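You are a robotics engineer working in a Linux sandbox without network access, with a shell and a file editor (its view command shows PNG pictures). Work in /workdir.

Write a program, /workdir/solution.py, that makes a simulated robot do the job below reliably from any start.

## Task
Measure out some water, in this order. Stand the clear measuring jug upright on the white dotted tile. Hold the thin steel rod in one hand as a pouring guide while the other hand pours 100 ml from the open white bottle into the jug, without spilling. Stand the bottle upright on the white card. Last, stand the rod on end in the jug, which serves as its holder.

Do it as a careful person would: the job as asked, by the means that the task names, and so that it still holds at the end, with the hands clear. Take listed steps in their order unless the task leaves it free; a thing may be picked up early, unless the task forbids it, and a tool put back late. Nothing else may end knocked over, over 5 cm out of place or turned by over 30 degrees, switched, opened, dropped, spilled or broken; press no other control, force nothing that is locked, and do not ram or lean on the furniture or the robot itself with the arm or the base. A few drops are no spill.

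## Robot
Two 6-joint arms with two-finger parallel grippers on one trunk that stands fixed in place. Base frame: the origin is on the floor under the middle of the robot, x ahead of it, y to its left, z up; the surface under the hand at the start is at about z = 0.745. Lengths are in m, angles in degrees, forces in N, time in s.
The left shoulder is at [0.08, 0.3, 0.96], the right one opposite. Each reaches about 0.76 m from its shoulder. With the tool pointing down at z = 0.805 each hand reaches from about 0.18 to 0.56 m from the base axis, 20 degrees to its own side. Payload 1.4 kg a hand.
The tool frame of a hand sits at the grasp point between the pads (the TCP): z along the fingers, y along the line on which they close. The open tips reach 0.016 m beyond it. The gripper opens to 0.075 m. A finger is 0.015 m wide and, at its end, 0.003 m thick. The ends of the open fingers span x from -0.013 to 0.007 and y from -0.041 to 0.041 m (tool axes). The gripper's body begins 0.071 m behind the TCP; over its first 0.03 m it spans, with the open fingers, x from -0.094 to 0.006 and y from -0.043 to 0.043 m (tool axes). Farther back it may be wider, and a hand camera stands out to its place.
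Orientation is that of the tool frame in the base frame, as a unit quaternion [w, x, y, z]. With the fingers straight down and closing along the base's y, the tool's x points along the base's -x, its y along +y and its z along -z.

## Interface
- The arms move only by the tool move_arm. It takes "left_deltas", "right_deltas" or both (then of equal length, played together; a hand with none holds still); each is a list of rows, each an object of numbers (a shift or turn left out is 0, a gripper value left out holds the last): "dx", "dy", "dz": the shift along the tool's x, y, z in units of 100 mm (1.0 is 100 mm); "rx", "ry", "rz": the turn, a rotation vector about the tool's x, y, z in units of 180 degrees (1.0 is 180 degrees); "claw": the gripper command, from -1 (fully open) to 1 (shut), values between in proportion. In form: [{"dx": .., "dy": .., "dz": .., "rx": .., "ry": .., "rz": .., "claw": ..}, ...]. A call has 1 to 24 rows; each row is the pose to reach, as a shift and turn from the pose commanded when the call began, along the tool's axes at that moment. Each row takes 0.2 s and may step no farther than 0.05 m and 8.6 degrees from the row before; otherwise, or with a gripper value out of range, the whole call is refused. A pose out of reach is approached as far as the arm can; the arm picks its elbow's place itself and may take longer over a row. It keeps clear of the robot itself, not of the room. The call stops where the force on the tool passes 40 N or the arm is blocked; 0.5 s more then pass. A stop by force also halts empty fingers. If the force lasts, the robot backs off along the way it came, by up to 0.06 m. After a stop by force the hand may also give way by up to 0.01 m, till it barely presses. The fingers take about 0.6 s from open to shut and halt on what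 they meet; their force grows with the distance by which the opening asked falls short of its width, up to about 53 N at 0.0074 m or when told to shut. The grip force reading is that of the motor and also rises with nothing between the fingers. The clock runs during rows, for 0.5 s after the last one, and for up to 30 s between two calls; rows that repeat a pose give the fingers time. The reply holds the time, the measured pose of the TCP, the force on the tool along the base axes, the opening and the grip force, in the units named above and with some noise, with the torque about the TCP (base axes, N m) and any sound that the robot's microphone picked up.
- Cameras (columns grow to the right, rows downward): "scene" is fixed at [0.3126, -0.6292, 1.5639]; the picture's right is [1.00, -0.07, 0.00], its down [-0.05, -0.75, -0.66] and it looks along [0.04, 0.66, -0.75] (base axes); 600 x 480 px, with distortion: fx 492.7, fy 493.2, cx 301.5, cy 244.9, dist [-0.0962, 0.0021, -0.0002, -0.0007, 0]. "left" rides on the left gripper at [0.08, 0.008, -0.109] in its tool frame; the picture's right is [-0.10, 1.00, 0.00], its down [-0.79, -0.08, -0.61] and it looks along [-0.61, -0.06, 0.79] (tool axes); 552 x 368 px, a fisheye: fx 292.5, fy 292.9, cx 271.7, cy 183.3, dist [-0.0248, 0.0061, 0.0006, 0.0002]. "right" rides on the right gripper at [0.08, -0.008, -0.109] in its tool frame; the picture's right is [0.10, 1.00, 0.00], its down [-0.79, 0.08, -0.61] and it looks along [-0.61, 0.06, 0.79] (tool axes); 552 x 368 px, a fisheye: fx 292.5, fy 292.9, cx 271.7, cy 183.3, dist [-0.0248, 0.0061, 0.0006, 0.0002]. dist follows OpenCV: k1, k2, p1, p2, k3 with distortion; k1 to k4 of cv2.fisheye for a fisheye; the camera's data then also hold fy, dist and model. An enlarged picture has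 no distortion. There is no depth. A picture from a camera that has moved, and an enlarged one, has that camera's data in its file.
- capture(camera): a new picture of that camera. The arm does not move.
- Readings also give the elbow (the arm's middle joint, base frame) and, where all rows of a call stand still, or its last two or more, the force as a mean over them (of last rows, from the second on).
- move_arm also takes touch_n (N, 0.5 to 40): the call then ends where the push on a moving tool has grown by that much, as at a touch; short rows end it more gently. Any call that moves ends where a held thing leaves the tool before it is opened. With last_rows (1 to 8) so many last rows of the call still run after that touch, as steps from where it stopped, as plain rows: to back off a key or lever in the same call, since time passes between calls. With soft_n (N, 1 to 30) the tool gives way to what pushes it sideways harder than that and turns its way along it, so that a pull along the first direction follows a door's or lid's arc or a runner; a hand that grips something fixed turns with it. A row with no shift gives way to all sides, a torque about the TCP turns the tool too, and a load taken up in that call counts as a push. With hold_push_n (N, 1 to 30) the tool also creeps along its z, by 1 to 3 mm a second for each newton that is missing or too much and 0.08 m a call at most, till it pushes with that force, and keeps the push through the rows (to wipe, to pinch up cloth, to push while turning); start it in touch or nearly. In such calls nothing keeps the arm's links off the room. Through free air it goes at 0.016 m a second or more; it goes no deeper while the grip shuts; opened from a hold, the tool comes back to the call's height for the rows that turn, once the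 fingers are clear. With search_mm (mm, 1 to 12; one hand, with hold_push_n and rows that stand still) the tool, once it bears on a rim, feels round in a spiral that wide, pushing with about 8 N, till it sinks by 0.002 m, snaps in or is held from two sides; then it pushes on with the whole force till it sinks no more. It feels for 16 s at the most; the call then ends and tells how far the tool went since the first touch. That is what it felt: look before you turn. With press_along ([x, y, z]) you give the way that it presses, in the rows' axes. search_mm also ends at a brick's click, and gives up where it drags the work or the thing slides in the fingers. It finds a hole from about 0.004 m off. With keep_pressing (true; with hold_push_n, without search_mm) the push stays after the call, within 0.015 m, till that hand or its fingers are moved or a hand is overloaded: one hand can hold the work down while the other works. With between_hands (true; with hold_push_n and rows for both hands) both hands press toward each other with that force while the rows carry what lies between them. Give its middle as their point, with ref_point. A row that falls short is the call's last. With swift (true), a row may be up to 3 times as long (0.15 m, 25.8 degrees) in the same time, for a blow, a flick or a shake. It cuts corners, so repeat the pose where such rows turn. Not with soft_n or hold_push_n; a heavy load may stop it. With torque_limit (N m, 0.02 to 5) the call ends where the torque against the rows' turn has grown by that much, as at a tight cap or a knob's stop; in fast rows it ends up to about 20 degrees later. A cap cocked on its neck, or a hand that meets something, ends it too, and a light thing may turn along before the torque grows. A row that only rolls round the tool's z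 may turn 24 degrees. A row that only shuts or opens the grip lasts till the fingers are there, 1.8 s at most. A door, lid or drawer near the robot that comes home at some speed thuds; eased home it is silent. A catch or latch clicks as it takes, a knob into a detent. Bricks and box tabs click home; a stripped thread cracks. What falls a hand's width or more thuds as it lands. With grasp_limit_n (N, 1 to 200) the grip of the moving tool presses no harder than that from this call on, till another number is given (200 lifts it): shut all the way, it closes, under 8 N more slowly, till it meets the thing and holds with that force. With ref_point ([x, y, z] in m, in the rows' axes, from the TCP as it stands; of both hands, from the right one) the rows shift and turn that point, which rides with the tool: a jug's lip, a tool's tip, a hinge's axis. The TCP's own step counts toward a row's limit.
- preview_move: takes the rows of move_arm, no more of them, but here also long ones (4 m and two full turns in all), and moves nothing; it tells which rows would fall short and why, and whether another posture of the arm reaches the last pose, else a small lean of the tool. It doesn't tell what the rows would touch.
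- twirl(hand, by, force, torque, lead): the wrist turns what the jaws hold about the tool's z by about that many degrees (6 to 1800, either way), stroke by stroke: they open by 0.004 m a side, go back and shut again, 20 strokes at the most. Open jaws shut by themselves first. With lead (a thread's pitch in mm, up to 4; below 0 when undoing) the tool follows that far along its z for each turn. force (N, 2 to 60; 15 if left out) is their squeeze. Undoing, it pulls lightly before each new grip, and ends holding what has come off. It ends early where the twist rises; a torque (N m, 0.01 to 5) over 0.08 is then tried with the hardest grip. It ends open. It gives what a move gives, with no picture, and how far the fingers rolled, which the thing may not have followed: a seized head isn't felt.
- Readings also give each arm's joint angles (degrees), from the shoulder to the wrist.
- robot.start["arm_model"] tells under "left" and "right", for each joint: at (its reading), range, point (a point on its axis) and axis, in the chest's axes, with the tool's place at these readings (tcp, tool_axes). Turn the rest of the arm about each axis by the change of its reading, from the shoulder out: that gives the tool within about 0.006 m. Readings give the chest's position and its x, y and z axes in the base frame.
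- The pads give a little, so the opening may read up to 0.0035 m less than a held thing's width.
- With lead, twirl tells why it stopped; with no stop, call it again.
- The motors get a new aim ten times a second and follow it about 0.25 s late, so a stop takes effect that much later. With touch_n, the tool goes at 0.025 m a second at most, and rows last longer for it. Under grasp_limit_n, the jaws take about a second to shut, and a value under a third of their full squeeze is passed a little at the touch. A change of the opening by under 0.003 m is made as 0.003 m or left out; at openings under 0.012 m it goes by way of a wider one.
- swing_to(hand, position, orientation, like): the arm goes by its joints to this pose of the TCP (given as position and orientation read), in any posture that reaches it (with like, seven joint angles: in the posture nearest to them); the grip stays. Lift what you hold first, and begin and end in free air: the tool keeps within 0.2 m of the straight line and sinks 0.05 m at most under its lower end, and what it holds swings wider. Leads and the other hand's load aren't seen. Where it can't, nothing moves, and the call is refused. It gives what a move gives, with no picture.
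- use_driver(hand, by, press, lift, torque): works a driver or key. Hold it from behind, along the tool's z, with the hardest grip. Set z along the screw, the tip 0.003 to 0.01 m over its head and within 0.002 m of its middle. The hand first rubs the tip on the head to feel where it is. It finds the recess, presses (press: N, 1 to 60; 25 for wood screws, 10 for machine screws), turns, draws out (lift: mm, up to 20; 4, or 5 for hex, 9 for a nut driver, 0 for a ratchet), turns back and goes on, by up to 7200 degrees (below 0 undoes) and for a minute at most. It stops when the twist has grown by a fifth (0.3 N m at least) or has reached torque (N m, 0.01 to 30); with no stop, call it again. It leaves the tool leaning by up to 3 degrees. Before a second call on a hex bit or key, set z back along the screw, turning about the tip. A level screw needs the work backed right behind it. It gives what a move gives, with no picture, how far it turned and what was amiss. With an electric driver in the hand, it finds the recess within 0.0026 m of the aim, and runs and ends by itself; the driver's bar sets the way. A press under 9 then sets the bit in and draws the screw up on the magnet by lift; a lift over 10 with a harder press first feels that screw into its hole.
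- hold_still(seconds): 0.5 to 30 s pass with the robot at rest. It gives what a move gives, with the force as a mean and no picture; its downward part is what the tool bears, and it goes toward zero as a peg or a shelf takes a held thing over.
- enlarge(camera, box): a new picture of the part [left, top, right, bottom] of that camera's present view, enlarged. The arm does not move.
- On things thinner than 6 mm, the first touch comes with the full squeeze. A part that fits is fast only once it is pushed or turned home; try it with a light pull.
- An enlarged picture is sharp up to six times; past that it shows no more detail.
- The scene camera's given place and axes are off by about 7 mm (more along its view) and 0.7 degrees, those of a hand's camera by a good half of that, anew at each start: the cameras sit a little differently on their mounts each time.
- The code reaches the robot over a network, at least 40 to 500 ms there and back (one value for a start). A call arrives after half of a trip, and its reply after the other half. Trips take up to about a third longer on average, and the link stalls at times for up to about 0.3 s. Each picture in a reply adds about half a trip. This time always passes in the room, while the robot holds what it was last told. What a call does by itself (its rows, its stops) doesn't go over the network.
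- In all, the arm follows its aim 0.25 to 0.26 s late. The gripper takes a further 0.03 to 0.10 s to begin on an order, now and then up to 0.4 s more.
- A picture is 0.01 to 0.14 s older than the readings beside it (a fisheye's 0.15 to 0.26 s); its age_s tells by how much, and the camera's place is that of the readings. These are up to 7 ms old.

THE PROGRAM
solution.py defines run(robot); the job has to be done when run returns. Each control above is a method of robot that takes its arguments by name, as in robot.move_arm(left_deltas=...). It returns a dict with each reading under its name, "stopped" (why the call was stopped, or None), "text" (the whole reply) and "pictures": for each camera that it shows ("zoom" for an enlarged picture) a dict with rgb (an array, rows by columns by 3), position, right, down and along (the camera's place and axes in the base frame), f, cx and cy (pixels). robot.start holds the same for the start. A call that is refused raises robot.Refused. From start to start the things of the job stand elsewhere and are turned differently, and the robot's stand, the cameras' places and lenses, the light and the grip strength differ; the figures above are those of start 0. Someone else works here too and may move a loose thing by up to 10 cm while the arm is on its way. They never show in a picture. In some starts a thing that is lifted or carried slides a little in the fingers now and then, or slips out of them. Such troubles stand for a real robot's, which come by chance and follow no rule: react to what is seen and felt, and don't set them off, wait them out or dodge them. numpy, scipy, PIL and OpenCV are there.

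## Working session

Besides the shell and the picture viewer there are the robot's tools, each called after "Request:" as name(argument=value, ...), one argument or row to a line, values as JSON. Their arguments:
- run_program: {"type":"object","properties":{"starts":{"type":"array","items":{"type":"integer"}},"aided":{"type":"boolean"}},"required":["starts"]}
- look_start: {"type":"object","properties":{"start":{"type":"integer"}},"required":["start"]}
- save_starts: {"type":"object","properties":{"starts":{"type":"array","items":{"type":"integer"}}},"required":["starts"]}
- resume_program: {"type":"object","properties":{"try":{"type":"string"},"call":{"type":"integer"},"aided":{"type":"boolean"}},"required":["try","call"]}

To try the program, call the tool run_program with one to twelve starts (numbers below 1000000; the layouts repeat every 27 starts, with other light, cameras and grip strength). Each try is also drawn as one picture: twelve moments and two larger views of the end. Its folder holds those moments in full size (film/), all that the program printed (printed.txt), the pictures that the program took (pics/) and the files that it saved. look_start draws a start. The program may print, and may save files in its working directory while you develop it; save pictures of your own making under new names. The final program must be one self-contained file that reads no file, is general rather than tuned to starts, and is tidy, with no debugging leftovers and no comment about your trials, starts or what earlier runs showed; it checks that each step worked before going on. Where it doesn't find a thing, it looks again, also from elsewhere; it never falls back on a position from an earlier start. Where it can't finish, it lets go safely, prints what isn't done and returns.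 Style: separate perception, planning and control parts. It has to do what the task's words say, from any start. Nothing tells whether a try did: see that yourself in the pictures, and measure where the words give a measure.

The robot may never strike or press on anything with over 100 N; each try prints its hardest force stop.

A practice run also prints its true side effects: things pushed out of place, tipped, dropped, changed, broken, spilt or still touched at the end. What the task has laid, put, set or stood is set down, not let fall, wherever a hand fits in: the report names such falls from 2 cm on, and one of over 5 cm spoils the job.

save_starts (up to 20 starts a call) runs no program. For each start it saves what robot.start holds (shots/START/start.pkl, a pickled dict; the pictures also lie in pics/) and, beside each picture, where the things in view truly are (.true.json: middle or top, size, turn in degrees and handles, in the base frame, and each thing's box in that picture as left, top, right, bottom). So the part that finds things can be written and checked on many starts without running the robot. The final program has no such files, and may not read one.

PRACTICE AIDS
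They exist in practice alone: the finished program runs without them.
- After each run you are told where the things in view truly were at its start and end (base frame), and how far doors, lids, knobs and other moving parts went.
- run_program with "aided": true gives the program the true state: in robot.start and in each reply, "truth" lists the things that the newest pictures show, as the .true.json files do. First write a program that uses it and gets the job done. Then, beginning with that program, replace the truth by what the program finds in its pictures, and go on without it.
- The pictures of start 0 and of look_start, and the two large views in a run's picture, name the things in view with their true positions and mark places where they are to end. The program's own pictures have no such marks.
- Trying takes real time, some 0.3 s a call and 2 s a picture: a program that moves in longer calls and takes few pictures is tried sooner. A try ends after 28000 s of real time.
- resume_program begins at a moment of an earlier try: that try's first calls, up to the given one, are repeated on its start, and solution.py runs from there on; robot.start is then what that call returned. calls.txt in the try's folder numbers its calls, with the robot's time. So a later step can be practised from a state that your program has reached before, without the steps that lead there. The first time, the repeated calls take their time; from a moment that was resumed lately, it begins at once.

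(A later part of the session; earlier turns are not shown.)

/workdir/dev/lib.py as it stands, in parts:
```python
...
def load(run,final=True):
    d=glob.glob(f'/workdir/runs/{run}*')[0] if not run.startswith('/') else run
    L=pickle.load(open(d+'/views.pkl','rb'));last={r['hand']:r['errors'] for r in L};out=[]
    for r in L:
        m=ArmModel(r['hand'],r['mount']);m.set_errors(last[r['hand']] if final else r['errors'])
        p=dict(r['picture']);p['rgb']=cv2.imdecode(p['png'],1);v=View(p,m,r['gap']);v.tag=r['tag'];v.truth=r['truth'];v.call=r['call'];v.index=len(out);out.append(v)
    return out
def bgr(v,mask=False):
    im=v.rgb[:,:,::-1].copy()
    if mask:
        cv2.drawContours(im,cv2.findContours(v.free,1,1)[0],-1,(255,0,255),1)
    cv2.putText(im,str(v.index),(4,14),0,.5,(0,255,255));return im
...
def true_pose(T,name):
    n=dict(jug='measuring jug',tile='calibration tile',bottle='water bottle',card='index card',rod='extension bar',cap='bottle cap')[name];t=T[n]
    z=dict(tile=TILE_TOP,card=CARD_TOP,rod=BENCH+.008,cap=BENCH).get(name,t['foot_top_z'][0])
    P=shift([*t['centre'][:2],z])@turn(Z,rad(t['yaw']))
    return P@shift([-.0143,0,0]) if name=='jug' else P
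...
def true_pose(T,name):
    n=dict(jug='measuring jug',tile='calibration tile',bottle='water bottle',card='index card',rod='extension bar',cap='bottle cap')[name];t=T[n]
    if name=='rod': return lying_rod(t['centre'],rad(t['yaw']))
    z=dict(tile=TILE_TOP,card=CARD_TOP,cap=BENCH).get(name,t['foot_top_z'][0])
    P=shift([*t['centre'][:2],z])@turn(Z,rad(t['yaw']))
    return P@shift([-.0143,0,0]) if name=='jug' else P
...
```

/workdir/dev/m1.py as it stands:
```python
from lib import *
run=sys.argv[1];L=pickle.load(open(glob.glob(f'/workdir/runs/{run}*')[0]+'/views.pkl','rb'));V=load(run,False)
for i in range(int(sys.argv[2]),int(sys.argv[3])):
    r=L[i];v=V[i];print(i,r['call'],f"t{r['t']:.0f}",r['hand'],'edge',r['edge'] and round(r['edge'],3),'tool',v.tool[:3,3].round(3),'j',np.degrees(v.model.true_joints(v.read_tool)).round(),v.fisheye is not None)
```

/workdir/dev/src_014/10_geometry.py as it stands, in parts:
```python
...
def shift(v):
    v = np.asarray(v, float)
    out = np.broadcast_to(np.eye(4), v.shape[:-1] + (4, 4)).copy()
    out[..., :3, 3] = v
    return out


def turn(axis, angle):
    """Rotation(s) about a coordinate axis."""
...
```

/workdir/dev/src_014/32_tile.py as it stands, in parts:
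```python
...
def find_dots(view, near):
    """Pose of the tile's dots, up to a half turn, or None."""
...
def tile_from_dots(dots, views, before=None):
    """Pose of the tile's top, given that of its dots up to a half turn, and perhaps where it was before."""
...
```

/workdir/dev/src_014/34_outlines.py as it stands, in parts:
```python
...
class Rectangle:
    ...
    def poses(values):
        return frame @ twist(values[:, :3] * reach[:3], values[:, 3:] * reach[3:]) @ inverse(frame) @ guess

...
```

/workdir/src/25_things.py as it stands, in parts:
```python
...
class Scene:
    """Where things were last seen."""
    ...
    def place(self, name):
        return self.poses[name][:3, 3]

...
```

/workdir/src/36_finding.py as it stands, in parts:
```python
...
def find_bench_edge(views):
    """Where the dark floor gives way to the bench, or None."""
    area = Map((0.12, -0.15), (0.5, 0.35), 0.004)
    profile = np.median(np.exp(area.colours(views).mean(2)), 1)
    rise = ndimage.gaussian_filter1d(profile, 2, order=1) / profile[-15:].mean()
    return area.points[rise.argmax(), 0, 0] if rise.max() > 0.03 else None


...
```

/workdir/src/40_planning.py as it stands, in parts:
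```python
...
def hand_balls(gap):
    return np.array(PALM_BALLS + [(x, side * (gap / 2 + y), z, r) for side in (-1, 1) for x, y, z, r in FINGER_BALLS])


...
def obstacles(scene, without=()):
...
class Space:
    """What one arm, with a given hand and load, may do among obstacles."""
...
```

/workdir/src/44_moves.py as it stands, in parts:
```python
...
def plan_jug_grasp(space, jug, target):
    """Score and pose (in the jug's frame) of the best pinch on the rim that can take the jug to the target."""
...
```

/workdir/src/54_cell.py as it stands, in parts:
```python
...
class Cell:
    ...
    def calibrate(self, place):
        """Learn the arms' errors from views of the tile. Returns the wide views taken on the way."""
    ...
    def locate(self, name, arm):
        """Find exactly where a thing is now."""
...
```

```bash
cd /workdir && for s in 29 36 48; do echo "-- $s"; grep -v "^Trouble\|^Not" runs/019_start$s/printed.txt | cut -c1-150 | sed -n 8,22p; done; ls runs/019_start29/film; cd dev; cat > q10.py <<'E'
from lib import *
rows=[]
for s,idx in ((29,(56,57,58,59,60,61)),(36,(54,55,56,57,58,60)),(48,(60,61,62,63,63,63))):
    V=load(f'019_start{s}');L=pickle.load(open(f'/workdir/runs/019_start{s}/views.pkl','rb'))
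    rows.append(np.hstack([cv2.resize(bgr(V[i]),(330,220),interpolation=cv2.INTER_AREA) for i in idx]))
    for i in idx:
        h=L[i]['held']['left'];t=V[i].truth;j=t['measuring jug'];print(s,i,V[i].model.name,h[0],h[2][:3,3].round(3),h[0] and (h[2]@h[1])[:3,3].round(3),'true jug',j['centre'],j['foot_top_z'],j['tilt'],j['call']==V[i].call,'tile',t['calibration tile']['centre'][:2])
cv2.imwrite('/tmp/m.png',np.vstack(rows))
E
python3 q10.py
```

```text
-- 29
[89 t129 v48] == done get_bearings
[100 t165 v55] find jug 6 0.39 err [1. 2. 1.] yaw -105/-102 tilt 0.0/0
[100 t165 v55]   turn err [2. 2. 1.] yaw -102/-102 tilt 0.0/0
[102 t170 v55] grip left (0.035,) 0.035 0.1 [-4.7, 5.2, 0.0]
[105 t178 v56] find jug 1 0.45 err [11.  7.  1.] yaw -102/-102 tilt 0.0/0
[105 t178 v56] still there jug True
[109 t185 v56] grip left (0, 200) 0.0078 59.3 [4.0, -3.8, 1.5]
[111 t187 v57] in hand jug 0.31 change [-1.8  4.1 -9.6] [2.4 2.  3.1] err [5. 3. 7.] yaw -106/-112 tilt 4.8/2
[115 t196 v59] tile [ 0.0095 -0.0028  0.    ] err [-1.  1.  8.] yaw -33/-33 tilt 0.0/0
[117 t201 v60] in hand jug 0.29 change [-0.8 -0.2  1.4] [-3.5  1.  -1.8] err [ 2. -5.  7.] yaw 176/167 tilt 4.3/2
[126 t215 v60] grip left (0.035,) 0.0346 0.0 [-0.4, 0.5, 5.9]
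[137 t239 v66] find jug 6 0.17 err [-129.  -41.   15.] yaw 0/122 tilt 0.0/94
[149 t262 v70] find jug 4 0.15 err [-90. 383.  15.] yaw 0/122 tilt 0.0/94
[170 t311 v78] find jug 8 0.16 err [ 186. -369.   15.] yaw 0/122 tilt 0.0/94
[207 t391 v92] find jug 12 0.19 err [ -76. -173.   15.] yaw 0/122 tilt 0.0/94
-- 36
[86 t110 v47] == done get_bearings
[96 t145 v53] find jug 6 0.39 err [12. 14.  1.] yaw 0/-78 tilt 0.0/0
[96 t145 v53]   turn err [0. 0. 1.] yaw -80/-78 tilt 0.0/0
[98 t153 v53] grip left (0.035,) 0.0351 0.1 [-3.1, 6.0, 0.4]
[100 t157 v54] find jug 1 0.38 err [15.  8.  1.] yaw 0/-78 tilt 0.0/0
[100 t157 v54] still there jug True
[105 t164 v54] grip left (0, 200) 0.0078 57.1 [-6.2, 4.0, 0.4]
[107 t166 v55] in hand jug 0.29 change [ 3.2  2.8 -5.7] [0.6 3.3 1.7] err [ 4. -2.  0.] yaw -81/-69 tilt 6.5/2
  [sound] 108 ['heard: thud, thud']
[135 t209 v68] grip left (0,) 0.002 56.9 [2.2, -1.5, -2.3]
[136 t211 v68] grip left (0.035,) 0.0351 0.1 [1.2, -2.8, -2.4]
[150 t236 v74] find jug 6 0.29 err [13. 16.  1.] yaw 0/-78 tilt 0.0/0
[150 t236 v74]   turn err [0. 2. 1.] yaw -85/-78 tilt 0.0/0
[160 t251 v80] find jug 6 0.42 err [-2. -0.  1.] yaw -85/-78 tilt 0.0/0
[160 t251 v80]   turn err [-0. -0.  1.] yaw -79/-78 tilt 0.0/0
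-- 48
[87 t109 v47] == done get_bearings
[97 t141 v53] find jug 6 0.22 err [ 6. -7. -0.] yaw 0/-52 tilt 0.0/0
[97 t141 v53]   turn err [-16.   5.  -0.] yaw 122/-52 tilt 0.0/0
[106 t155 v59] find jug 6 0.49 err [-17.  25.   1.] yaw 122/-53 tilt 0.0/0
[106 t155 v59]   turn err [-1.  2.  1.] yaw -54/-53 tilt 0.0/0
[108 t159 v59] grip left (0.035,) 0.0352 0.0 [-2.8, 4.4, -0.5]
[111 t167 v60] find jug 1 0.42 err [ 4. 12.  1.] yaw 0/-53 tilt 0.0/0
[111 t167 v60] still there jug True
[119 t178 v60] grip left (0, 200) 0.0081 56.2 [2.6, -0.1, 1.3]
[121 t180 v61] in hand jug 0.29 change [-0.2 -2.3 -4. ] [2.  0.6 0. ] err [-2. -4.  1.] yaw -56/-62 tilt 4.3/4
[125 t187 v63] tile [0.0013 0.0026 0.    ] err [1. 0. 8.] yaw 104/104 tilt 0.0/0
[127 t191 v63] grip left (0,) 0.0081 55.6 [-2.1, 4.4, -1.2]
[129 t193 v63] grip left (0,) 0.0081 56.1 [-2.0, 4.1, -1.0]
[131 t196 v63] grip left (0,) 0.0081 55.8 [-3.1, 5.0, -2.0]
[133 t198 v63] grip left (0,) 0.0081 55.8 [-2.5, 4.3, -1.3]
00_0s.png
01_23s.png
02_64s.png
03_97s.png
04_155s.png
05_222s.png
06_280s.png
07_396s.png
08_495s.png
09_615s.png
10_856s.png
11_950s.png
29 56 left None [0.627 0.143 0.908] None true jug [0.693, 0.128, 0.817] [0.745, 0.89] 0 True tile [0.419, -0.056]
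29 57 left jug [0.658 0.182 0.888] [0.695 0.144 0.755] true jug [0.675, 0.127, 0.827] [0.751, 0.902] 2 True tile [0.419, -0.056]
29 58 right jug [ 0.458 -0.006  0.893] [ 0.418 -0.047  0.77 ] true jug [0.397, -0.043, 0.836] [0.761, 0.911] 2 True tile [0.418, -0.057]
29 59 right jug [ 0.458 -0.006  0.893] [ 0.418 -0.047  0.77 ] true jug [0.397, -0.043, 0.836] [0.761, 0.911] 2 True tile [0.418, -0.057]
29 60 left jug [ 0.457 -0.006  0.893] [ 0.418 -0.047  0.77 ] true jug [0.397, -0.043, 0.836] [0.761, 0.911] 2 True tile [0.418, -0.057]
29 61 left None [ 0.413 -0.051  0.959] None true jug [0.455, 0.041, 0.801] [0.7, 0.903] 94 True tile [0.418, -0.057]
36 54 left None [ 0.563 -0.056  0.909] None true jug [0.648, -0.09, 0.817] [0.745, 0.89] 0 True tile [0.36, -0.026]
36 55 left jug [ 0.582 -0.096  0.88 ] [ 0.628 -0.066  0.748] true jug [0.635, -0.078, 0.819] [0.743, 0.895] 2 True tile [0.36, -0.026]
36 56 right jug [ 0.297 -0.045  0.905] [ 0.347 -0.017  0.773] true jug [0.356, -0.039, 0.82] [0.743, 0.898] 3 True tile [0.436, -0.012]
36 57 right jug [ 0.297 -0.045  0.905] [ 0.347 -0.017  0.773] true jug [0.356, -0.039, 0.82] [0.743, 0.898] 3 True tile [0.436, -0.012]
36 58 right jug [ 0.297 -0.045  0.905] [ 0.347 -0.017  0.773] true jug [0.355, -0.039, 0.82] [0.743, 0.898] 3 True tile [0.436, -0.012]
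36 60 right jug [ 0.297 -0.045  0.905] [ 0.347 -0.017  0.773] true jug [0.355, -0.039, 0.82] [0.743, 0.898] 3 True tile [0.436, -0.012]
48 60 left None [0.519 0.186 0.907] None true jug [0.511, 0.092, 0.817] [0.745, 0.89] 0 True tile [0.475, -0.135]
48 61 left jug [0.541 0.145 0.881] [0.486 0.113 0.753] true jug [0.497, 0.103, 0.826] [0.748, 0.903] 4 True tile [0.475, -0.135]
48 62 right jug [ 0.462 -0.064  0.902] [ 0.464 -0.114  0.77 ] true jug [0.478, -0.115, 0.84] [0.764, 0.917] 4 True tile [0.48, -0.191]
48 63 right jug [ 0.462 -0.064  0.902] [ 0.464 -0.114  0.77 ] true jug [0.478, -0.115, 0.84] [0.764, 0.917] 4 True tile [0.48, -0.191]
48 63 right jug [ 0.462 -0.064  0.902] [ 0.464 -0.114  0.77 ] true jug [0.478, -0.115, 0.84] [0.764, 0.917] 4 True tile [0.48, -0.191]
48 63 right jug [ 0.462 -0.064  0.902] [ 0.464 -0.114  0.77 ] true jug [0.478, -0.115, 0.84] [0.764, 0.917] 4 True tile [0.48, -0.191]
```

View /tmp/m.png

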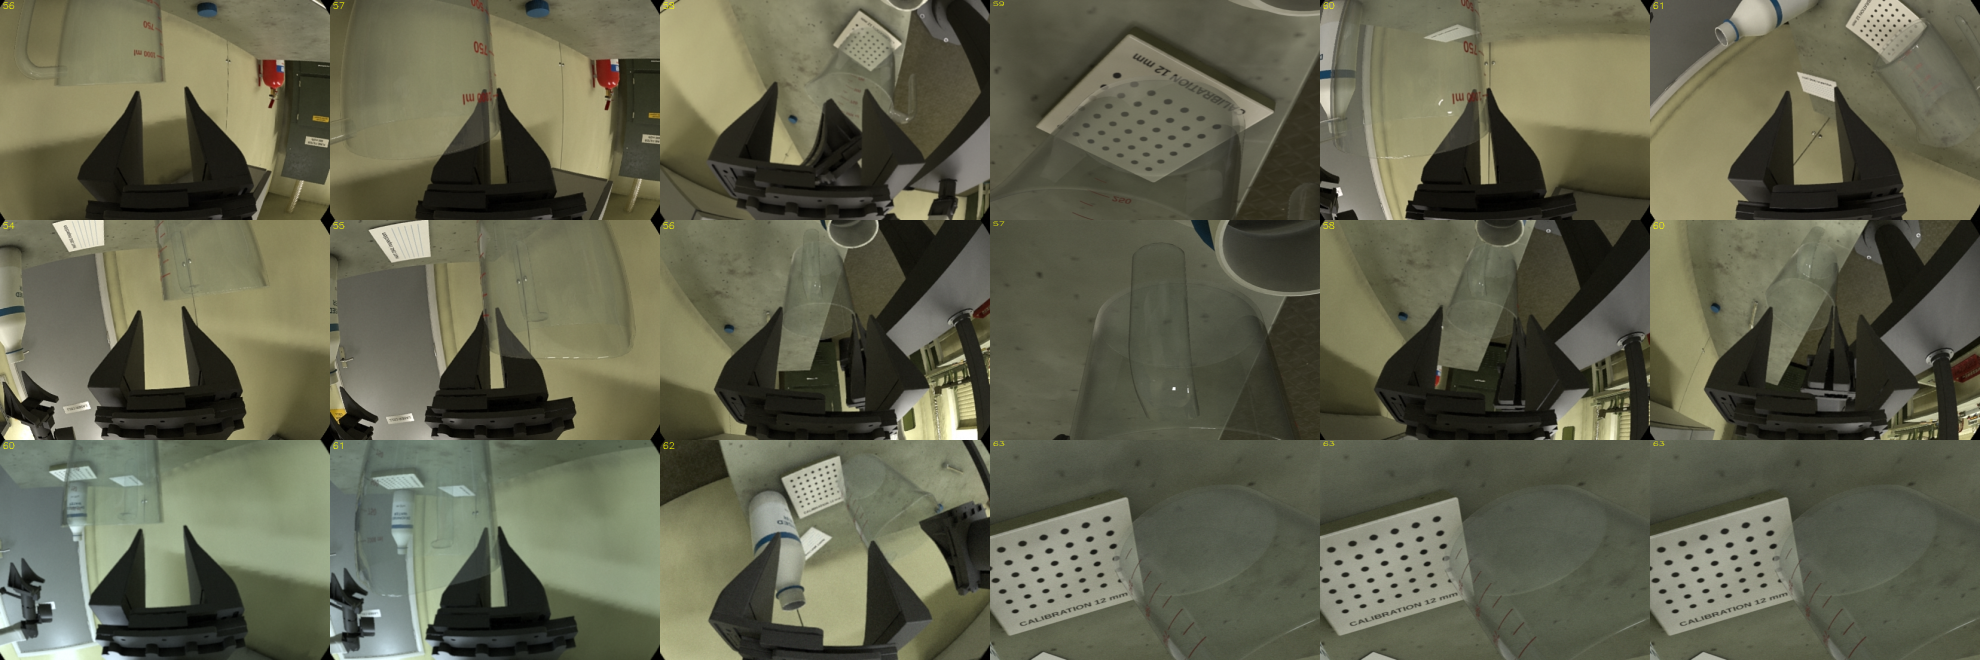

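```bash
cd /workdir/dev && cat > q11.py <<'E'
from lib import *
for s in (34,44):
    d=f'/workdir/runs/019_start{s}';L=pickle.load(open(d+'/views.pkl','rb'));V=load(d)
    # recalibrate
    Ms={};S=[]
    for v in V: v.model=Ms.setdefault(v.model.name,v.model)
    T={}
    for v in V[::-1]: T.update(v.truth or {})
    for v in V:
        if v.fisheye is None:
            v.locate();P=find_dots(v,true_pose(T,'tile')[:3,3])
            if P is not None: S.append((v,P))
    P,mis=calibrate(list(Ms.values()),S)
    for v in V: v.locate()
    W=[v for v in V if v.fisheye is not None]
    sc=Scene(find_bench_edge(W));sc.poses['tile']=tile_from_dots(P,[v for v,_ in S]);off=sc.place('tile')-true_pose(T,'tile')[:3,3]
    for n in ('jug','bottle','card','rod','cap'): sc.poses[n]=shift(off)@true_pose(T,n)
    print(s,'edge',sc.bench_edge,off,{h:m.errors[3:6] for h,m in Ms.items()},{h:np.degrees(m.zeros).round(1) for h,m in Ms.items()})
    for yaw in (0,math.pi):
      for e in (sc.bench_edge,sc.bench_edge+.02):
        s2=Scene(e,dict(sc.poses));s2.poses['jug']=sc['jug']@turn(Z,yaw)
        print(' ',yaw,e,[(lambda p:p and round(float(p[0]),2))(plan_jug_grasp(Space(m,hand_balls(.075),obstacles(s2,['jug'])),s2['jug'],s2.place('tile'))) for m in Ms.values()])
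    pickle.dump((sc.bench_edge,sc.poses,{h:(m.read_mount,m.errors) for h,m in Ms.items()}),open(f'/tmp/sc{s}.pkl','wb'))
E
python3 q11.py; for s in 30 32 36; do grep -h "other arm" ../runs/019_start$s/printed.txt | grep stop | cut -c1-60; done; python3 m1.py 019_start32 173 177;  python3 m1.py 019_start30 208 214; python3 m1.py 019_start30 229 233; sed -n 425,429p ../runs/019_start32/calls.txt | cut -c1-300
```

```text
34 edge 0.2400000000000001 [-0.0025 -0.0063  0.    ] {'left': array([ 0.0135,  0.0061, -0.0008]), 'right': array([-0.0135, -0.0061,  0.0032])} {'left': array([-0. ,  0.3,  0.1,  3.3, -2.9, -6.6]), 'right': array([ 0. ,  0.1,  0.5, -3.5, -1.5,  2.2])}
  0 0.2400000000000001 [4.05, 4.05]
  0 0.2600000000000001 [4.07, 4.05]
  3.141592653589793 0.2400000000000001 [3.94, 4.03]
  3.141592653589793 0.2600000000000001 [4.01, 4.03]
44 edge 0.29200000000000015 [0.0054 0.0045 0.    ] {'left': array([ 0.0055, -0.0013, -0.0028]), 'right': array([-0.0055,  0.0013,  0.0029])} {'left': array([ 0. , -0.5,  0.4,  0.7,  0.5,  0.3]), 'right': array([-0. , -0.1,  0.4, -3.4,  2.7, -4.3])}
  0 0.29200000000000015 [4.08, 4.1]
  0 0.31200000000000017 [4.1, 4.1]
  3.141592653589793 0.29200000000000015 [None, None]
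  3.141592653589793 0.31200000000000017 [4.03, 4.05]
[508 t764 v204]   [stop] move_arm: right hand out of reach, 
[515 t787 v206]   [stop] move_arm: right hand out of reach, 
[528 t809 v212]   [stop] move_arm: right hand out of reach, 
[531 t821 v212]   [stop] move_arm: right hand out of reach, 
[581 t903 v231]   [stop] move_arm: left hand out of reach, a
[427 t660 v175]   [stop] move_arm: right hand out of reach, 
[196 t313 v92]   [stop] move_arm: right hand out of reach, a
173 413 t636 right edge 0.236 tool [ 0.595 -0.188  0.865] j [ -1.  50.  75.  29.  61. -63.] True
174 424 t654 right edge 0.236 tool [ 0.525 -0.206  0.946] j [  11.    8.  126.   -2.   16. -109.] True
175 425 t654 right edge 0.236 tool [ 0.525 -0.206  0.946] j [  11.    8.  126.   -2.   16. -109.] False
176 432 t674 right edge 0.236 tool [ 0.517 -0.249  0.917] j [  6.  31.  79.  52.  15. -53.] True
208 521 t804 right edge 0.18 tool [ 0.394 -0.27   0.9  ] j [  9.  -1. 127.  34.   7. -96.] False
209 523 t807 right edge 0.18 tool [ 0.38  -0.281  0.871] j [  12.   -3.  139.   24.   -1. -114.] True
210 524 t807 right edge 0.18 tool [ 0.38  -0.281  0.871] j [  12.   -3.  139.   24.   -1. -114.] False
211 526 t809 right edge 0.18 tool [ 0.38  -0.262  0.931] j [  22.  -11.  137.   29.  -16. -115.] True
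212 527 t809 right edge 0.18 tool [ 0.38  -0.262  0.931] j [  22.  -11.  137.   29.  -16. -115.] False
213 535 t836 right edge 0.18 tool [ 0.425 -0.201  0.934] j [ 6. 16. 99. 46. 23. -8.] True
229 576 t892 right edge 0.18 tool [ 0.469 -0.305  0.818] j [-19.  52.  83.  53.  39.  44.] False
230 579 t903 right edge 0.18 tool [ 0.514 -0.105  0.86 ] j [ 42.  58.  72.  36. -62. -42.] True
231 580 t903 right edge 0.18 tool [ 0.514 -0.105  0.86 ] j [ 42.  58.  72.  36. -62. -42.] False
232 587 t923 right edge 0.18 tool [ 0.25  -0.097  0.966] j [ 23.   3. 113.  58.  44.  -5.] True
425 654.3 s enlarge
426 660.3 s move_arm
427 661.1 s move_arm
428 662.2 s hold_still
429 663.3 s move_arm
```

```bash
cd /workdir && wc -l src/*.py && cat src/00_head.py src/50_control.py
```

```text
    22 src/00_head.py
   117 src/10_geometry.py
   136 src/20_model.py
    85 src/25_things.py
   107 src/30_views.py
   108 src/32_tile.py
    94 src/34_outlines.py
   217 src/36_finding.py
    74 src/38_water.py
   240 src/40_planning.py
   263 src/44_moves.py
   168 src/50_control.py
   317 src/54_cell.py
   316 src/60_task.py
  2264 total
"""Measure 100 ml of water into a jug, with a steel rod as a pouring guide.

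Parts: geometry, arm model, perception, planning, control, and the job itself.
Lengths are in metres and angles in radians; poses are 4 x 4 matrices in the base frame.
"""
import math
from dataclasses import dataclass, field

import cv2
import numpy as np
from scipy import ndimage
from scipy.optimize import least_squares
from scipy.spatial.transform import Rotation

rad = np.radians
RANDOM = np.random.default_rng(0)


class Trouble(Exception):
    """A step did not work out."""


# ======================================================================================
# Control
# ======================================================================================

MAX_ROWS = 24
JOINT_LAG = rad([0.16, 0.36, 0.34, 0.25, 0.28, 0.22])  # how far friction makes a moving joint trail


class Link:
    """The robot's calls, and its newest readings."""

    def __init__(self, robot):
        self.robot, self.readings = robot, robot.start
        self.on_stop = []

    def call(self, name, **arguments):
        try:
            reply = getattr(self.robot, name)(**arguments)
        except self.robot.Refused as refusal:
            raise Trouble(f"the robot refused {name}: {refusal}") from None
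        if "left_position" in reply:
            self.readings = reply
        reason = reply.get("stopped") or next((line for line in reply["text"].splitlines() if "out of reach" in line), None)
        if reason:
            self.readings = self.robot.hold_still(seconds=0.5)
            for notify in self.on_stop:
                notify(reason)
            raise Trouble(f"{name}: {reason}")
        return reply

    def wait(self, seconds):
        self.call("hold_still", seconds=seconds)


class Arm:
    """Moves one arm to true poses, and takes pictures with its camera."""

    def __init__(self, link, name):
        self.link, self.name = link, name
        picture = link.call("capture", camera=name)["pictures"][name]
        self.model = ArmModel(name, inverse(self.read_pose()) @ camera_pose(picture))
        self.held, self.in_hand = None, None  # what the hand holds, and that thing's pose in the tool frame
        self.slipped = False
        self.start_afresh()
        link.on_stop.append(self.note_stop)

    def note_stop(self, reason):
        if f"{self.name} hand" in reason or not any(f"{name} hand" in reason for name in SIDES):
            self.slipped |= "left the tool" in reason
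            self.start_afresh()

    def start_afresh(self):
        self.command = self.read_pose()
        self.trim = np.zeros(6)  # added to the joint angles to work off what friction and load leave
        self.drift = np.zeros(6)  # the way in which each joint last moved, from -1 to 1

    def reading(self, what):
        return self.link.readings[f"{self.name}_{what}"]

    def read_pose(self):
        pose = shift(self.reading("position"))
        pose[:3, :3] = Rotation.from_quat(np.roll(self.reading("orientation"), -1)).as_matrix()
        return pose

    @property
    def gap(self):
        return self.reading("finger_gap")

    @property
    def joints(self):
        return self.model.true_joints(self.read_pose())

    @property
    def pose(self):
        return self.model.tool(self.joints)

    @property
    def wanted(self):
        """The joint angles that the present command is meant to give."""
        return self.model.true_joints(self.command) - self.trim - self.drift * JOINT_LAG

    @property
    def aim(self):
        return self.model.tool(self.wanted)

    def has(self, name):
        """Whether the fingers are closed to the width of this thing."""
        return not self.slipped and -0.005 < self.gap - WIDTH[name] < 0.006

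    def balls(self):
        load = [placed(self.in_hand, BALLS[self.held])] if self.held else []
        return np.vstack([hand_balls(self.gap), *load])

    def send(self, commands, gap=None, **options):
        """Play commanded poses, one a row."""
        for first in range(0, len(commands), MAX_ROWS):
            part = commands[first:first + MAX_ROWS]
            steps = inverse(self.command) @ part
            values = np.c_[steps[:, :3, 3] * 10, rotation_vector(steps) / math.pi]
            rows = [dict(zip(("dx", "dy", "dz", "rx", "ry", "rz"), map(float, row))) for row in values]
            if gap is not None:
                rows[0]["claw"] = float(np.clip(1 - 2 * gap / FULL_GAP, -1, 1))
            self.link.call("move_arm", **{f"{self.name}_deltas": rows}, **options)
            self.command = part[-1]

    def follow(self, postures, step, swing, trim=None):
        """Pass through closely spaced joint postures, at no more than this step and swing a row."""
        trim = self.trim if trim is None else trim
        aims = np.vstack([self.wanted + self.trim, postures + trim])
        tools = self.model.tool(aims)
        spin, way = difference(tools[1:], tools[:-1])
        effort = np.max([norm(way) / step, norm(spin) / swing, np.abs(np.diff(aims, axis=0)).max(1) / rad(9)], 0)
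        progress = np.r_[0, np.cumsum(effort + 1e-9)]
        count = math.ceil(progress[-1])
        # Half steps at both ends make for a soft start and stop, and a last row of rest for sharp pictures.
        marks = np.r_[0, (np.arange(count) + 0.5) / count, 1, 1] * progress[-1]
        aims = np.stack([np.interp(marks, progress, angles) for angles in aims.T], 1)
        drifts = [self.drift]
        for move in np.diff(aims, axis=0):
            drifts.append(np.clip(drifts[-1] + move / rad(0.12), -1, 1))
        self.send(self.model.read_tool(aims + np.array(drifts) * JOINT_LAG)[1:])
        self.trim, self.drift = trim, drifts[-1]

    def travel(self, route):
        """Go through free air by way of these joint postures."""
        corners = [self.wanted, *route]
        postures = np.vstack([np.linspace(a, b, int(np.abs(b - a).max() / 0.02) + 2)[1:]
                              for a, b in zip(corners, corners[1:])])
        self.follow(postures, 0.034, rad(6.2), np.zeros(6))

    def glide(self, *poses, step=0.02, swing=rad(5)):
        """Take the tool along straight lines through these true poses."""
        postures = self.model.solve(polyline([self.aim, *poses]))
        if not np.isfinite(postures).all():
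            raise Trouble(f"a pose is out of the {self.name} arm's reach")
        self.follow(postures, step, swing)

    def settle(self, tolerance=0.0012, tries=4):
        """Work off the lag that friction and load leave."""
        wanted = self.wanted
        for _ in range(tries):
            spin, way = difference(self.model.tool(wanted), self.pose)
            if norm(way) < tolerance and norm(spin) < 8 * tolerance:
                return
            self.follow(wanted[None], 0.01, rad(3), np.clip(self.trim + 0.8 * (wanted - self.joints), -0.05, 0.05))

    def relax(self):
        """Stop pushing against the joints' friction, which would make them creep."""
        self.send(self.model.read_tool(self.wanted + self.trim)[None])
        self.drift = np.zeros(6)

    def grip(self, gap, force=200):
        self.send(np.array([self.command] * 3), gap, grasp_limit_n=force)

    def look(self):
        for _ in range(3):
            picture = self.link.call("capture", camera=self.name)["pictures"][self.name]
            view = View(picture, self.model, self.gap)
            if norm(view.read_tool[:3, 3] - self.reading("position")) < 0.001:
                break
            self.link.wait(0.5)
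        return view

    def zoom(self, wide, points):
        picture = self.link.call("enlarge", camera=self.name, box=wide.box_round(points))["pictures"]["zoom"]
        return View(picture, self.model, self.gap)
```

```bash
cd /workdir && cat src/54_cell.py
```

```text
# ======================================================================================
# Control: both arms at the bench
# ======================================================================================

LIGHT_GRIP = 1.5  # newtons; a rod held like this swings by its own weight


class Cell:
    """Moves the arms among the things, and keeps track of where these are."""

    def __init__(self, robot):
        self.link = Link(robot)
        self.link.wait(0.5)
        self.arms = [Arm(self.link, name) for name in SIDES]
        self.left, self.right = self.arms
        self.scene = Scene()
        self.taken_from = {}
        self.aloft = False

    def other(self, arm):
        return self.right if arm is self.left else self.left

    def free_arms(self):
        return [arm for arm in self.arms if not arm.held]

    def body(self, arm):
        return Space(arm.model, arm.balls(), []).as_obstacle(arm.joints)

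    def space(self, arm, without=(), high=False, alone=False):
        """The arm's free space; high keeps it above anything that may stand on the bench."""
        more = [block([0.15, -0.5, 0], [2, 0.55, BENCH + BOTTLE_HEIGHT + 0.005])] * high + [self.body(self.other(arm))] * (not alone)
        return Space(arm.model, arm.balls(), obstacles(self.scene, without) + more)

    def route(self, arm, posture, **how):
        space = self.space(arm, **how)
        return next(filter(None, (space.route(arm.joints, posture, margin) for margin in (0.035, 0.02, 0.008))), None)

    def go(self, arm, posture):
        route = self.route(arm, posture)
        if not route:
            raise Trouble(f"the {arm.name} arm finds no way")
        arm.travel(route)

    def park_pose(self, arm):
        side = SIDES[arm.name]
        if arm.held:
            return tool_pose([0.27, 0.27 * side, 1.08], -rad(35) * side, rad(50))
        return tool_pose([0.27, 0.33 * side, 1.0], -rad(20) * side, rad(78))

    def park(self, arm):
        """Take an empty hand, or the one with the rod, out of the way."""
        if arm.held in (None, "rod"):
            self.go(arm, arm.model.solve(self.park_pose(arm)))

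    def lift_off(self):
        """Take the hands up from where they start: the left one under the cupboard, the right one over the bottle."""
        pose = self.left.pose
        pose[0, 3] = min(pose[0, 3], 0.28)
        self.left.glide(pose, self.park_pose(self.left))
        pose = self.right.pose
        pose[0, 3], pose[2, 3] = min(pose[0, 3], 0.48), 0.93
        self.right.glide(pose, tool_pose([pose[0, 3], -0.32, 1.0], 0, rad(75)), self.park_pose(self.right))
        self.aloft = True

    # ---------------------------------------------------------------- looking

    def viewpoints(self, arm, target, radius, distances, name=None, high=False, elevations=(35, 88)):
        """Postures from which the arm's camera has a clear view of a ball round the target."""
        space = self.space(arm, high=high)
        postures = space.viewpoints(target, radius, distances, rad(elevations))
        if len(postures):
            eyes = (arm.model.tool(postures) @ arm.model.mount)[:, :3, 3]
            blockers = self.space(arm, [name, "tile", "jug"]).obstacles[1:]
            seen = in_sight(eyes, ring(target, 0.6 * radius, 6), blockers).sum(1)
            postures = postures[seen >= min(6, np.percentile(seen, 70))]
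        return postures

    def tour(self, arm, postures, **how):
        """Yields a wide view from each of the postures to which there is a way."""
        for posture in postures:
            route = self.route(arm, posture, **how)
            if route:
                arm.travel(route)
                yield arm.look()

    def survey(self, arms, count=1):
        """Wide views of the whole bench, taken from above all that may stand on it."""
        views = []
        for arm in arms:
            self.park(arm)
            for y in np.array([0.22, 0.02, -0.15])[:2 + (len(arms) == 1)] * SIDES[arm.name]:
                target = np.array([self.scene.bench_edge + 0.22, y, BENCH])
                postures = self.viewpoints(arm, target, 0.1, (0.3, 0.5), high=True)
                views += self.tour(arm, varied(postures, arm.joints, count), high=True)
            self.park(arm)
        return views

    def observe(self, arm, name, count=2):
        """Wide and enlarged views of a thing from different sides."""
        other = self.other(arm)
        held = other.held == name
        target = middle_of(name, other.pose @ other.in_hand if held else self.scene[name])
        radius = {"jug": 0.11, "bottle": 0.1}.get(name, 0.085)
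        views = []
        for _ in range(3):
            postures = self.viewpoints(arm, target, radius, (0.22, 0.45), name, elevations=(0, 30) if held else (35, 88))
            for wide in self.tour(arm, arm_views(arm.model, postures, arm.joints, target, count - len(views) // 2)):
                views += [wide, arm.zoom(wide, target + radius * np.vstack([wide.pose[:3, :2].T, -wide.pose[:3, :2].T]))]
            if len(views) == 2 * count:
                break
        return views

    def sight_tile(self, arm, place, count):
        """Views of the tile from varied postures: the wide ones, and the enlarged ones with the dots' pose."""
        postures = self.viewpoints(arm, place, 0.06, (0.25, 0.42), "tile", high=True)
        views, sightings = [], []
        for wide in self.tour(arm, varied(postures, arm.joints, count), high=True):
            views.append(wide)
            close = arm.zoom(wide, ring(place, 0.09))
            dots = find_dots(close, place)
            if dots is not None:
                sightings.append((close, dots))
        return views, sightings

    def search_tile(self, views):
        """Look closely at the white patches in these views. Returns a sighting of the tile's dots, or None."""
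        for place in white_patches(views, self.scene, 3):
            arm = max(self.free_arms(), key=lambda arm: SIDES[arm.name] * place[1])
            sightings = self.sight_tile(arm, place, 1)[1]
            self.park(arm)
            if sightings:
                return sightings[0]
        return None

    def calibrate(self, place):
        """Learn the arms' errors from views of the tile. Returns the wide views taken on the way."""
        views, sightings = [], []
        for arm in self.arms:
            wide, close = self.sight_tile(arm, place, 10)
            self.park(arm)
            if len(close) < 7:
                raise Trouble(f"the {arm.name} camera saw the tile too seldom")
            views, sightings = views + wide, sightings + close
        for _ in range(4):
            dots, misfits = calibrate([arm.model for arm in self.arms], sightings)
            if misfits.max() < 2.5:
                break
            del sightings[misfits.argmax()]
        else:
            raise Trouble("the views of the tile do not agree")
        for view in views + [view for view, _ in sightings]:
            view.locate()
        self.scene.poses["tile"] = tile_from_dots(dots, [view for view, _ in sightings])
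        return views

    def get_bearings(self):
        """Find the bench and the tile, calibrate the arms, and find everything else."""
        if not self.aloft:
            self.lift_off()
        self.scene.poses.clear()
        views = [arm.look() for arm in self.arms]
        # Till the arms are calibrated, the furniture is taken to be nearer than it seems.
        self.scene.bench_edge = max(NEAREST_BENCH, (find_bench_edge(views) or 0) - 0.05)
        views += self.survey(self.arms)
        sighting = self.search_tile(views) or self.search_tile(self.survey(self.arms, 2))
        if sighting is None:
            raise Trouble("the tile is not to be seen")
        views += self.calibrate(np.array([*sighting[1][:2, 3], TILE_TOP]))
        for view in views:
            view.locate()
        self.scene.bench_edge = find_bench_edge(views) or self.scene.bench_edge
        for name in ("bottle", "card", "rod", "jug"):
            self.search(name, views)
        cap = find_cap(views, self.scene)
        if cap is not None:
            self.scene.poses["cap"] = cap

    def search(self, name, views=()):
        """Look for a thing on the whole bench, in these views and if need be in new ones."""
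        self.scene.poses.pop(name, None)
        views = list(views)
        for count in (1, 2, 3, 0):
            pose, match = find(name, views, self.scene) if views else (None, 0)
            if match > GOOD_MATCH[name]:
                self.scene.poses[name] = jug_turn(views, pose) if name == "jug" else pose
                return
            if count:
                views = self.survey(self.free_arms(), count)
        raise Trouble(f"the {name} is not to be seen")

    def locate(self, name, arm):
        """Find exactly where a thing is now."""
        for _ in range(4):
            if name not in self.scene.poses:
                self.search(name)
            before, views = self.scene[name], self.observe(arm, name, 3 if name == "jug" else 2)
            pose, match = find(name, views, self.scene) if views else (None, 0)
            if match < GOOD_MATCH[name]:
                del self.scene.poses[name]
                continue
            self.scene.poses[name] = jug_turn(views, pose, before) if name == "jug" else pose
            if apart(name, pose, before) < 0.025:
                return
        raise Trouble(f"the {name} is not where it seemed to be")

    def locate_tile(self, arm):
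        before = self.scene["tile"]
        for _ in range(3):
            for view in self.observe(arm, "tile", 1)[::-1]:
                dots = find_dots(view, before[:3, 3])
                if dots is not None:
                    self.scene.poses["tile"] = tile_from_dots(dots, [view], before)
                    return
        sighting = self.search_tile(self.survey(self.free_arms()))
        if sighting is None:
            raise Trouble("the tile is not to be seen")
        self.scene.poses["tile"] = tile_from_dots(sighting[1], [sighting[0]])

    # ---------------------------------------------------------------- handling

    def take(self, arm, name, tool, force=200):
        """Grip a thing with the tool at this pose."""
        pose, ready = self.scene[name], arm.model.solve(backed(tool, APPROACH[name]))
        arm.grip(OPENING[name])
        self.go(arm, ready)
        if not still_there(name, [arm.look()], self.scene):
            self.locate(name, arm)
            if apart(name, self.scene[name], pose) > 0.004:
                raise Trouble(f"the {name} is no longer where it was")
            self.go(arm, ready)
        arm.glide(backed(tool, 0.03))
        arm.settle(0.002, 2)
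        arm.glide(tool, step=0.008)
        arm.settle()
        self.taken_from[name] = self.scene.poses.pop(name)
        arm.held, arm.in_hand = name, inverse(tool) @ pose
        arm.grip(0, force)
        for _ in range(2):
            if arm.reading("grip_force") > force + 10:
                arm.grip(WIDTH[name] + 0.01)
                arm.grip(0, force)
        if not arm.has(name):
            raise Trouble(f"the fingers did not close on the {name}")

    def check_hold(self, arm):
        """Make sure that the hand still has its thing, and see how that sits in the fingers. Returns the match."""
        views = []
        if arm.held == "rod":  # the hand's own camera looks along it, so the other one has to help
            views = self.observe(self.other(arm), "rod")
            self.park(self.other(arm))
        own = arm.look()
        if not arm.has(arm.held):
            raise Trouble(f"the {arm.held} has left the hand")
        if arm.held == "rod" and not views:
            raise Trouble("there is no view of the rod from the side")
        in_hand, match = find_in_hand(arm.held, [own, *views], own.tool, arm.in_hand)
        if match > 0.7 * GOOD_MATCH[arm.held]:
            arm.in_hand = in_hand
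        return match

    def lift(self, arm):
        arm.glide(raised(arm.aim, CARRY), step=0.01)
        self.park(arm)
        return self.check_hold(arm)

    def carry(self, arm, place):
        """Take the held thing upright to above this place. Returns the pose that it is to have there."""
        plan = plan_set_down(self.space(arm), arm.held, arm.in_hand, arm.aim, place)
        if plan is None:
            raise Trouble(f"there is no way to carry the {arm.held} to its place")
        arm.glide(*plan[2])
        return plan[1] @ arm.in_hand

    def set_down(self, arm, pose, opening=None):
        """Lower the held thing to where it rests at this pose, and let go of it."""
        tool = pose @ inverse(arm.in_hand)
        arm.glide(raised(tool, 0.008), step=0.012)
        arm.settle()
        arm.glide(raised(tool, -0.002), step=0.003)
        arm.settle(0.0025, 2)
        self.let_go(arm, pose, opening)

    def let_go(self, arm, pose, opening=None):
        """Open the hand and draw it back from its thing, which stays at this pose."""
        name = arm.held
        arm.held, arm.slipped, self.scene.poses[name] = None, False, pose
        arm.grip(opening or OPENING[name])
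        away = backed(arm.aim, APPROACH[name])
        arm.glide(away if np.isfinite(arm.model.solve(away)).all() else raised(arm.aim, 0.02))

    def put_back(self, arm):
        """Return the held thing to where it was taken from."""
        pose = self.taken_from[arm.held]
        if arm.held != "rod":
            return self.set_down(arm, self.carry(arm, pose[:3, 3]))
        tools = plan_rod_raising(self.space(arm), pose)
        if tools is None or tilt_of(arm.in_hand) < rad(120):
            self.go(arm, arm.model.solve(raised(pose @ inverse(arm.in_hand), CARRY)))
            return self.set_down(arm, pose)
        self.go(arm, arm.model.solve(raised(tools[-1], CARRY)))
        arm.glide(tools[-1], step=0.01)
        arm.grip(0, LIGHT_GRIP)
        arm.glide(*tools[::-1], step=0.012, swing=rad(4))
        self.let_go(arm, pose)

    def recover(self):
        """After trouble: see what the hands still hold, and draw back from what they have lost."""
        for arm in self.arms:
            if arm.held and not arm.slipped:
                arm.grip(0)
            if arm.held and not arm.has(arm.held):
                self.let_go(arm, self.scene.landing(arm.held, arm.pose @ arm.in_hand))
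            arm.slipped = False
        for arm in self.free_arms():
            self.park(arm)
```

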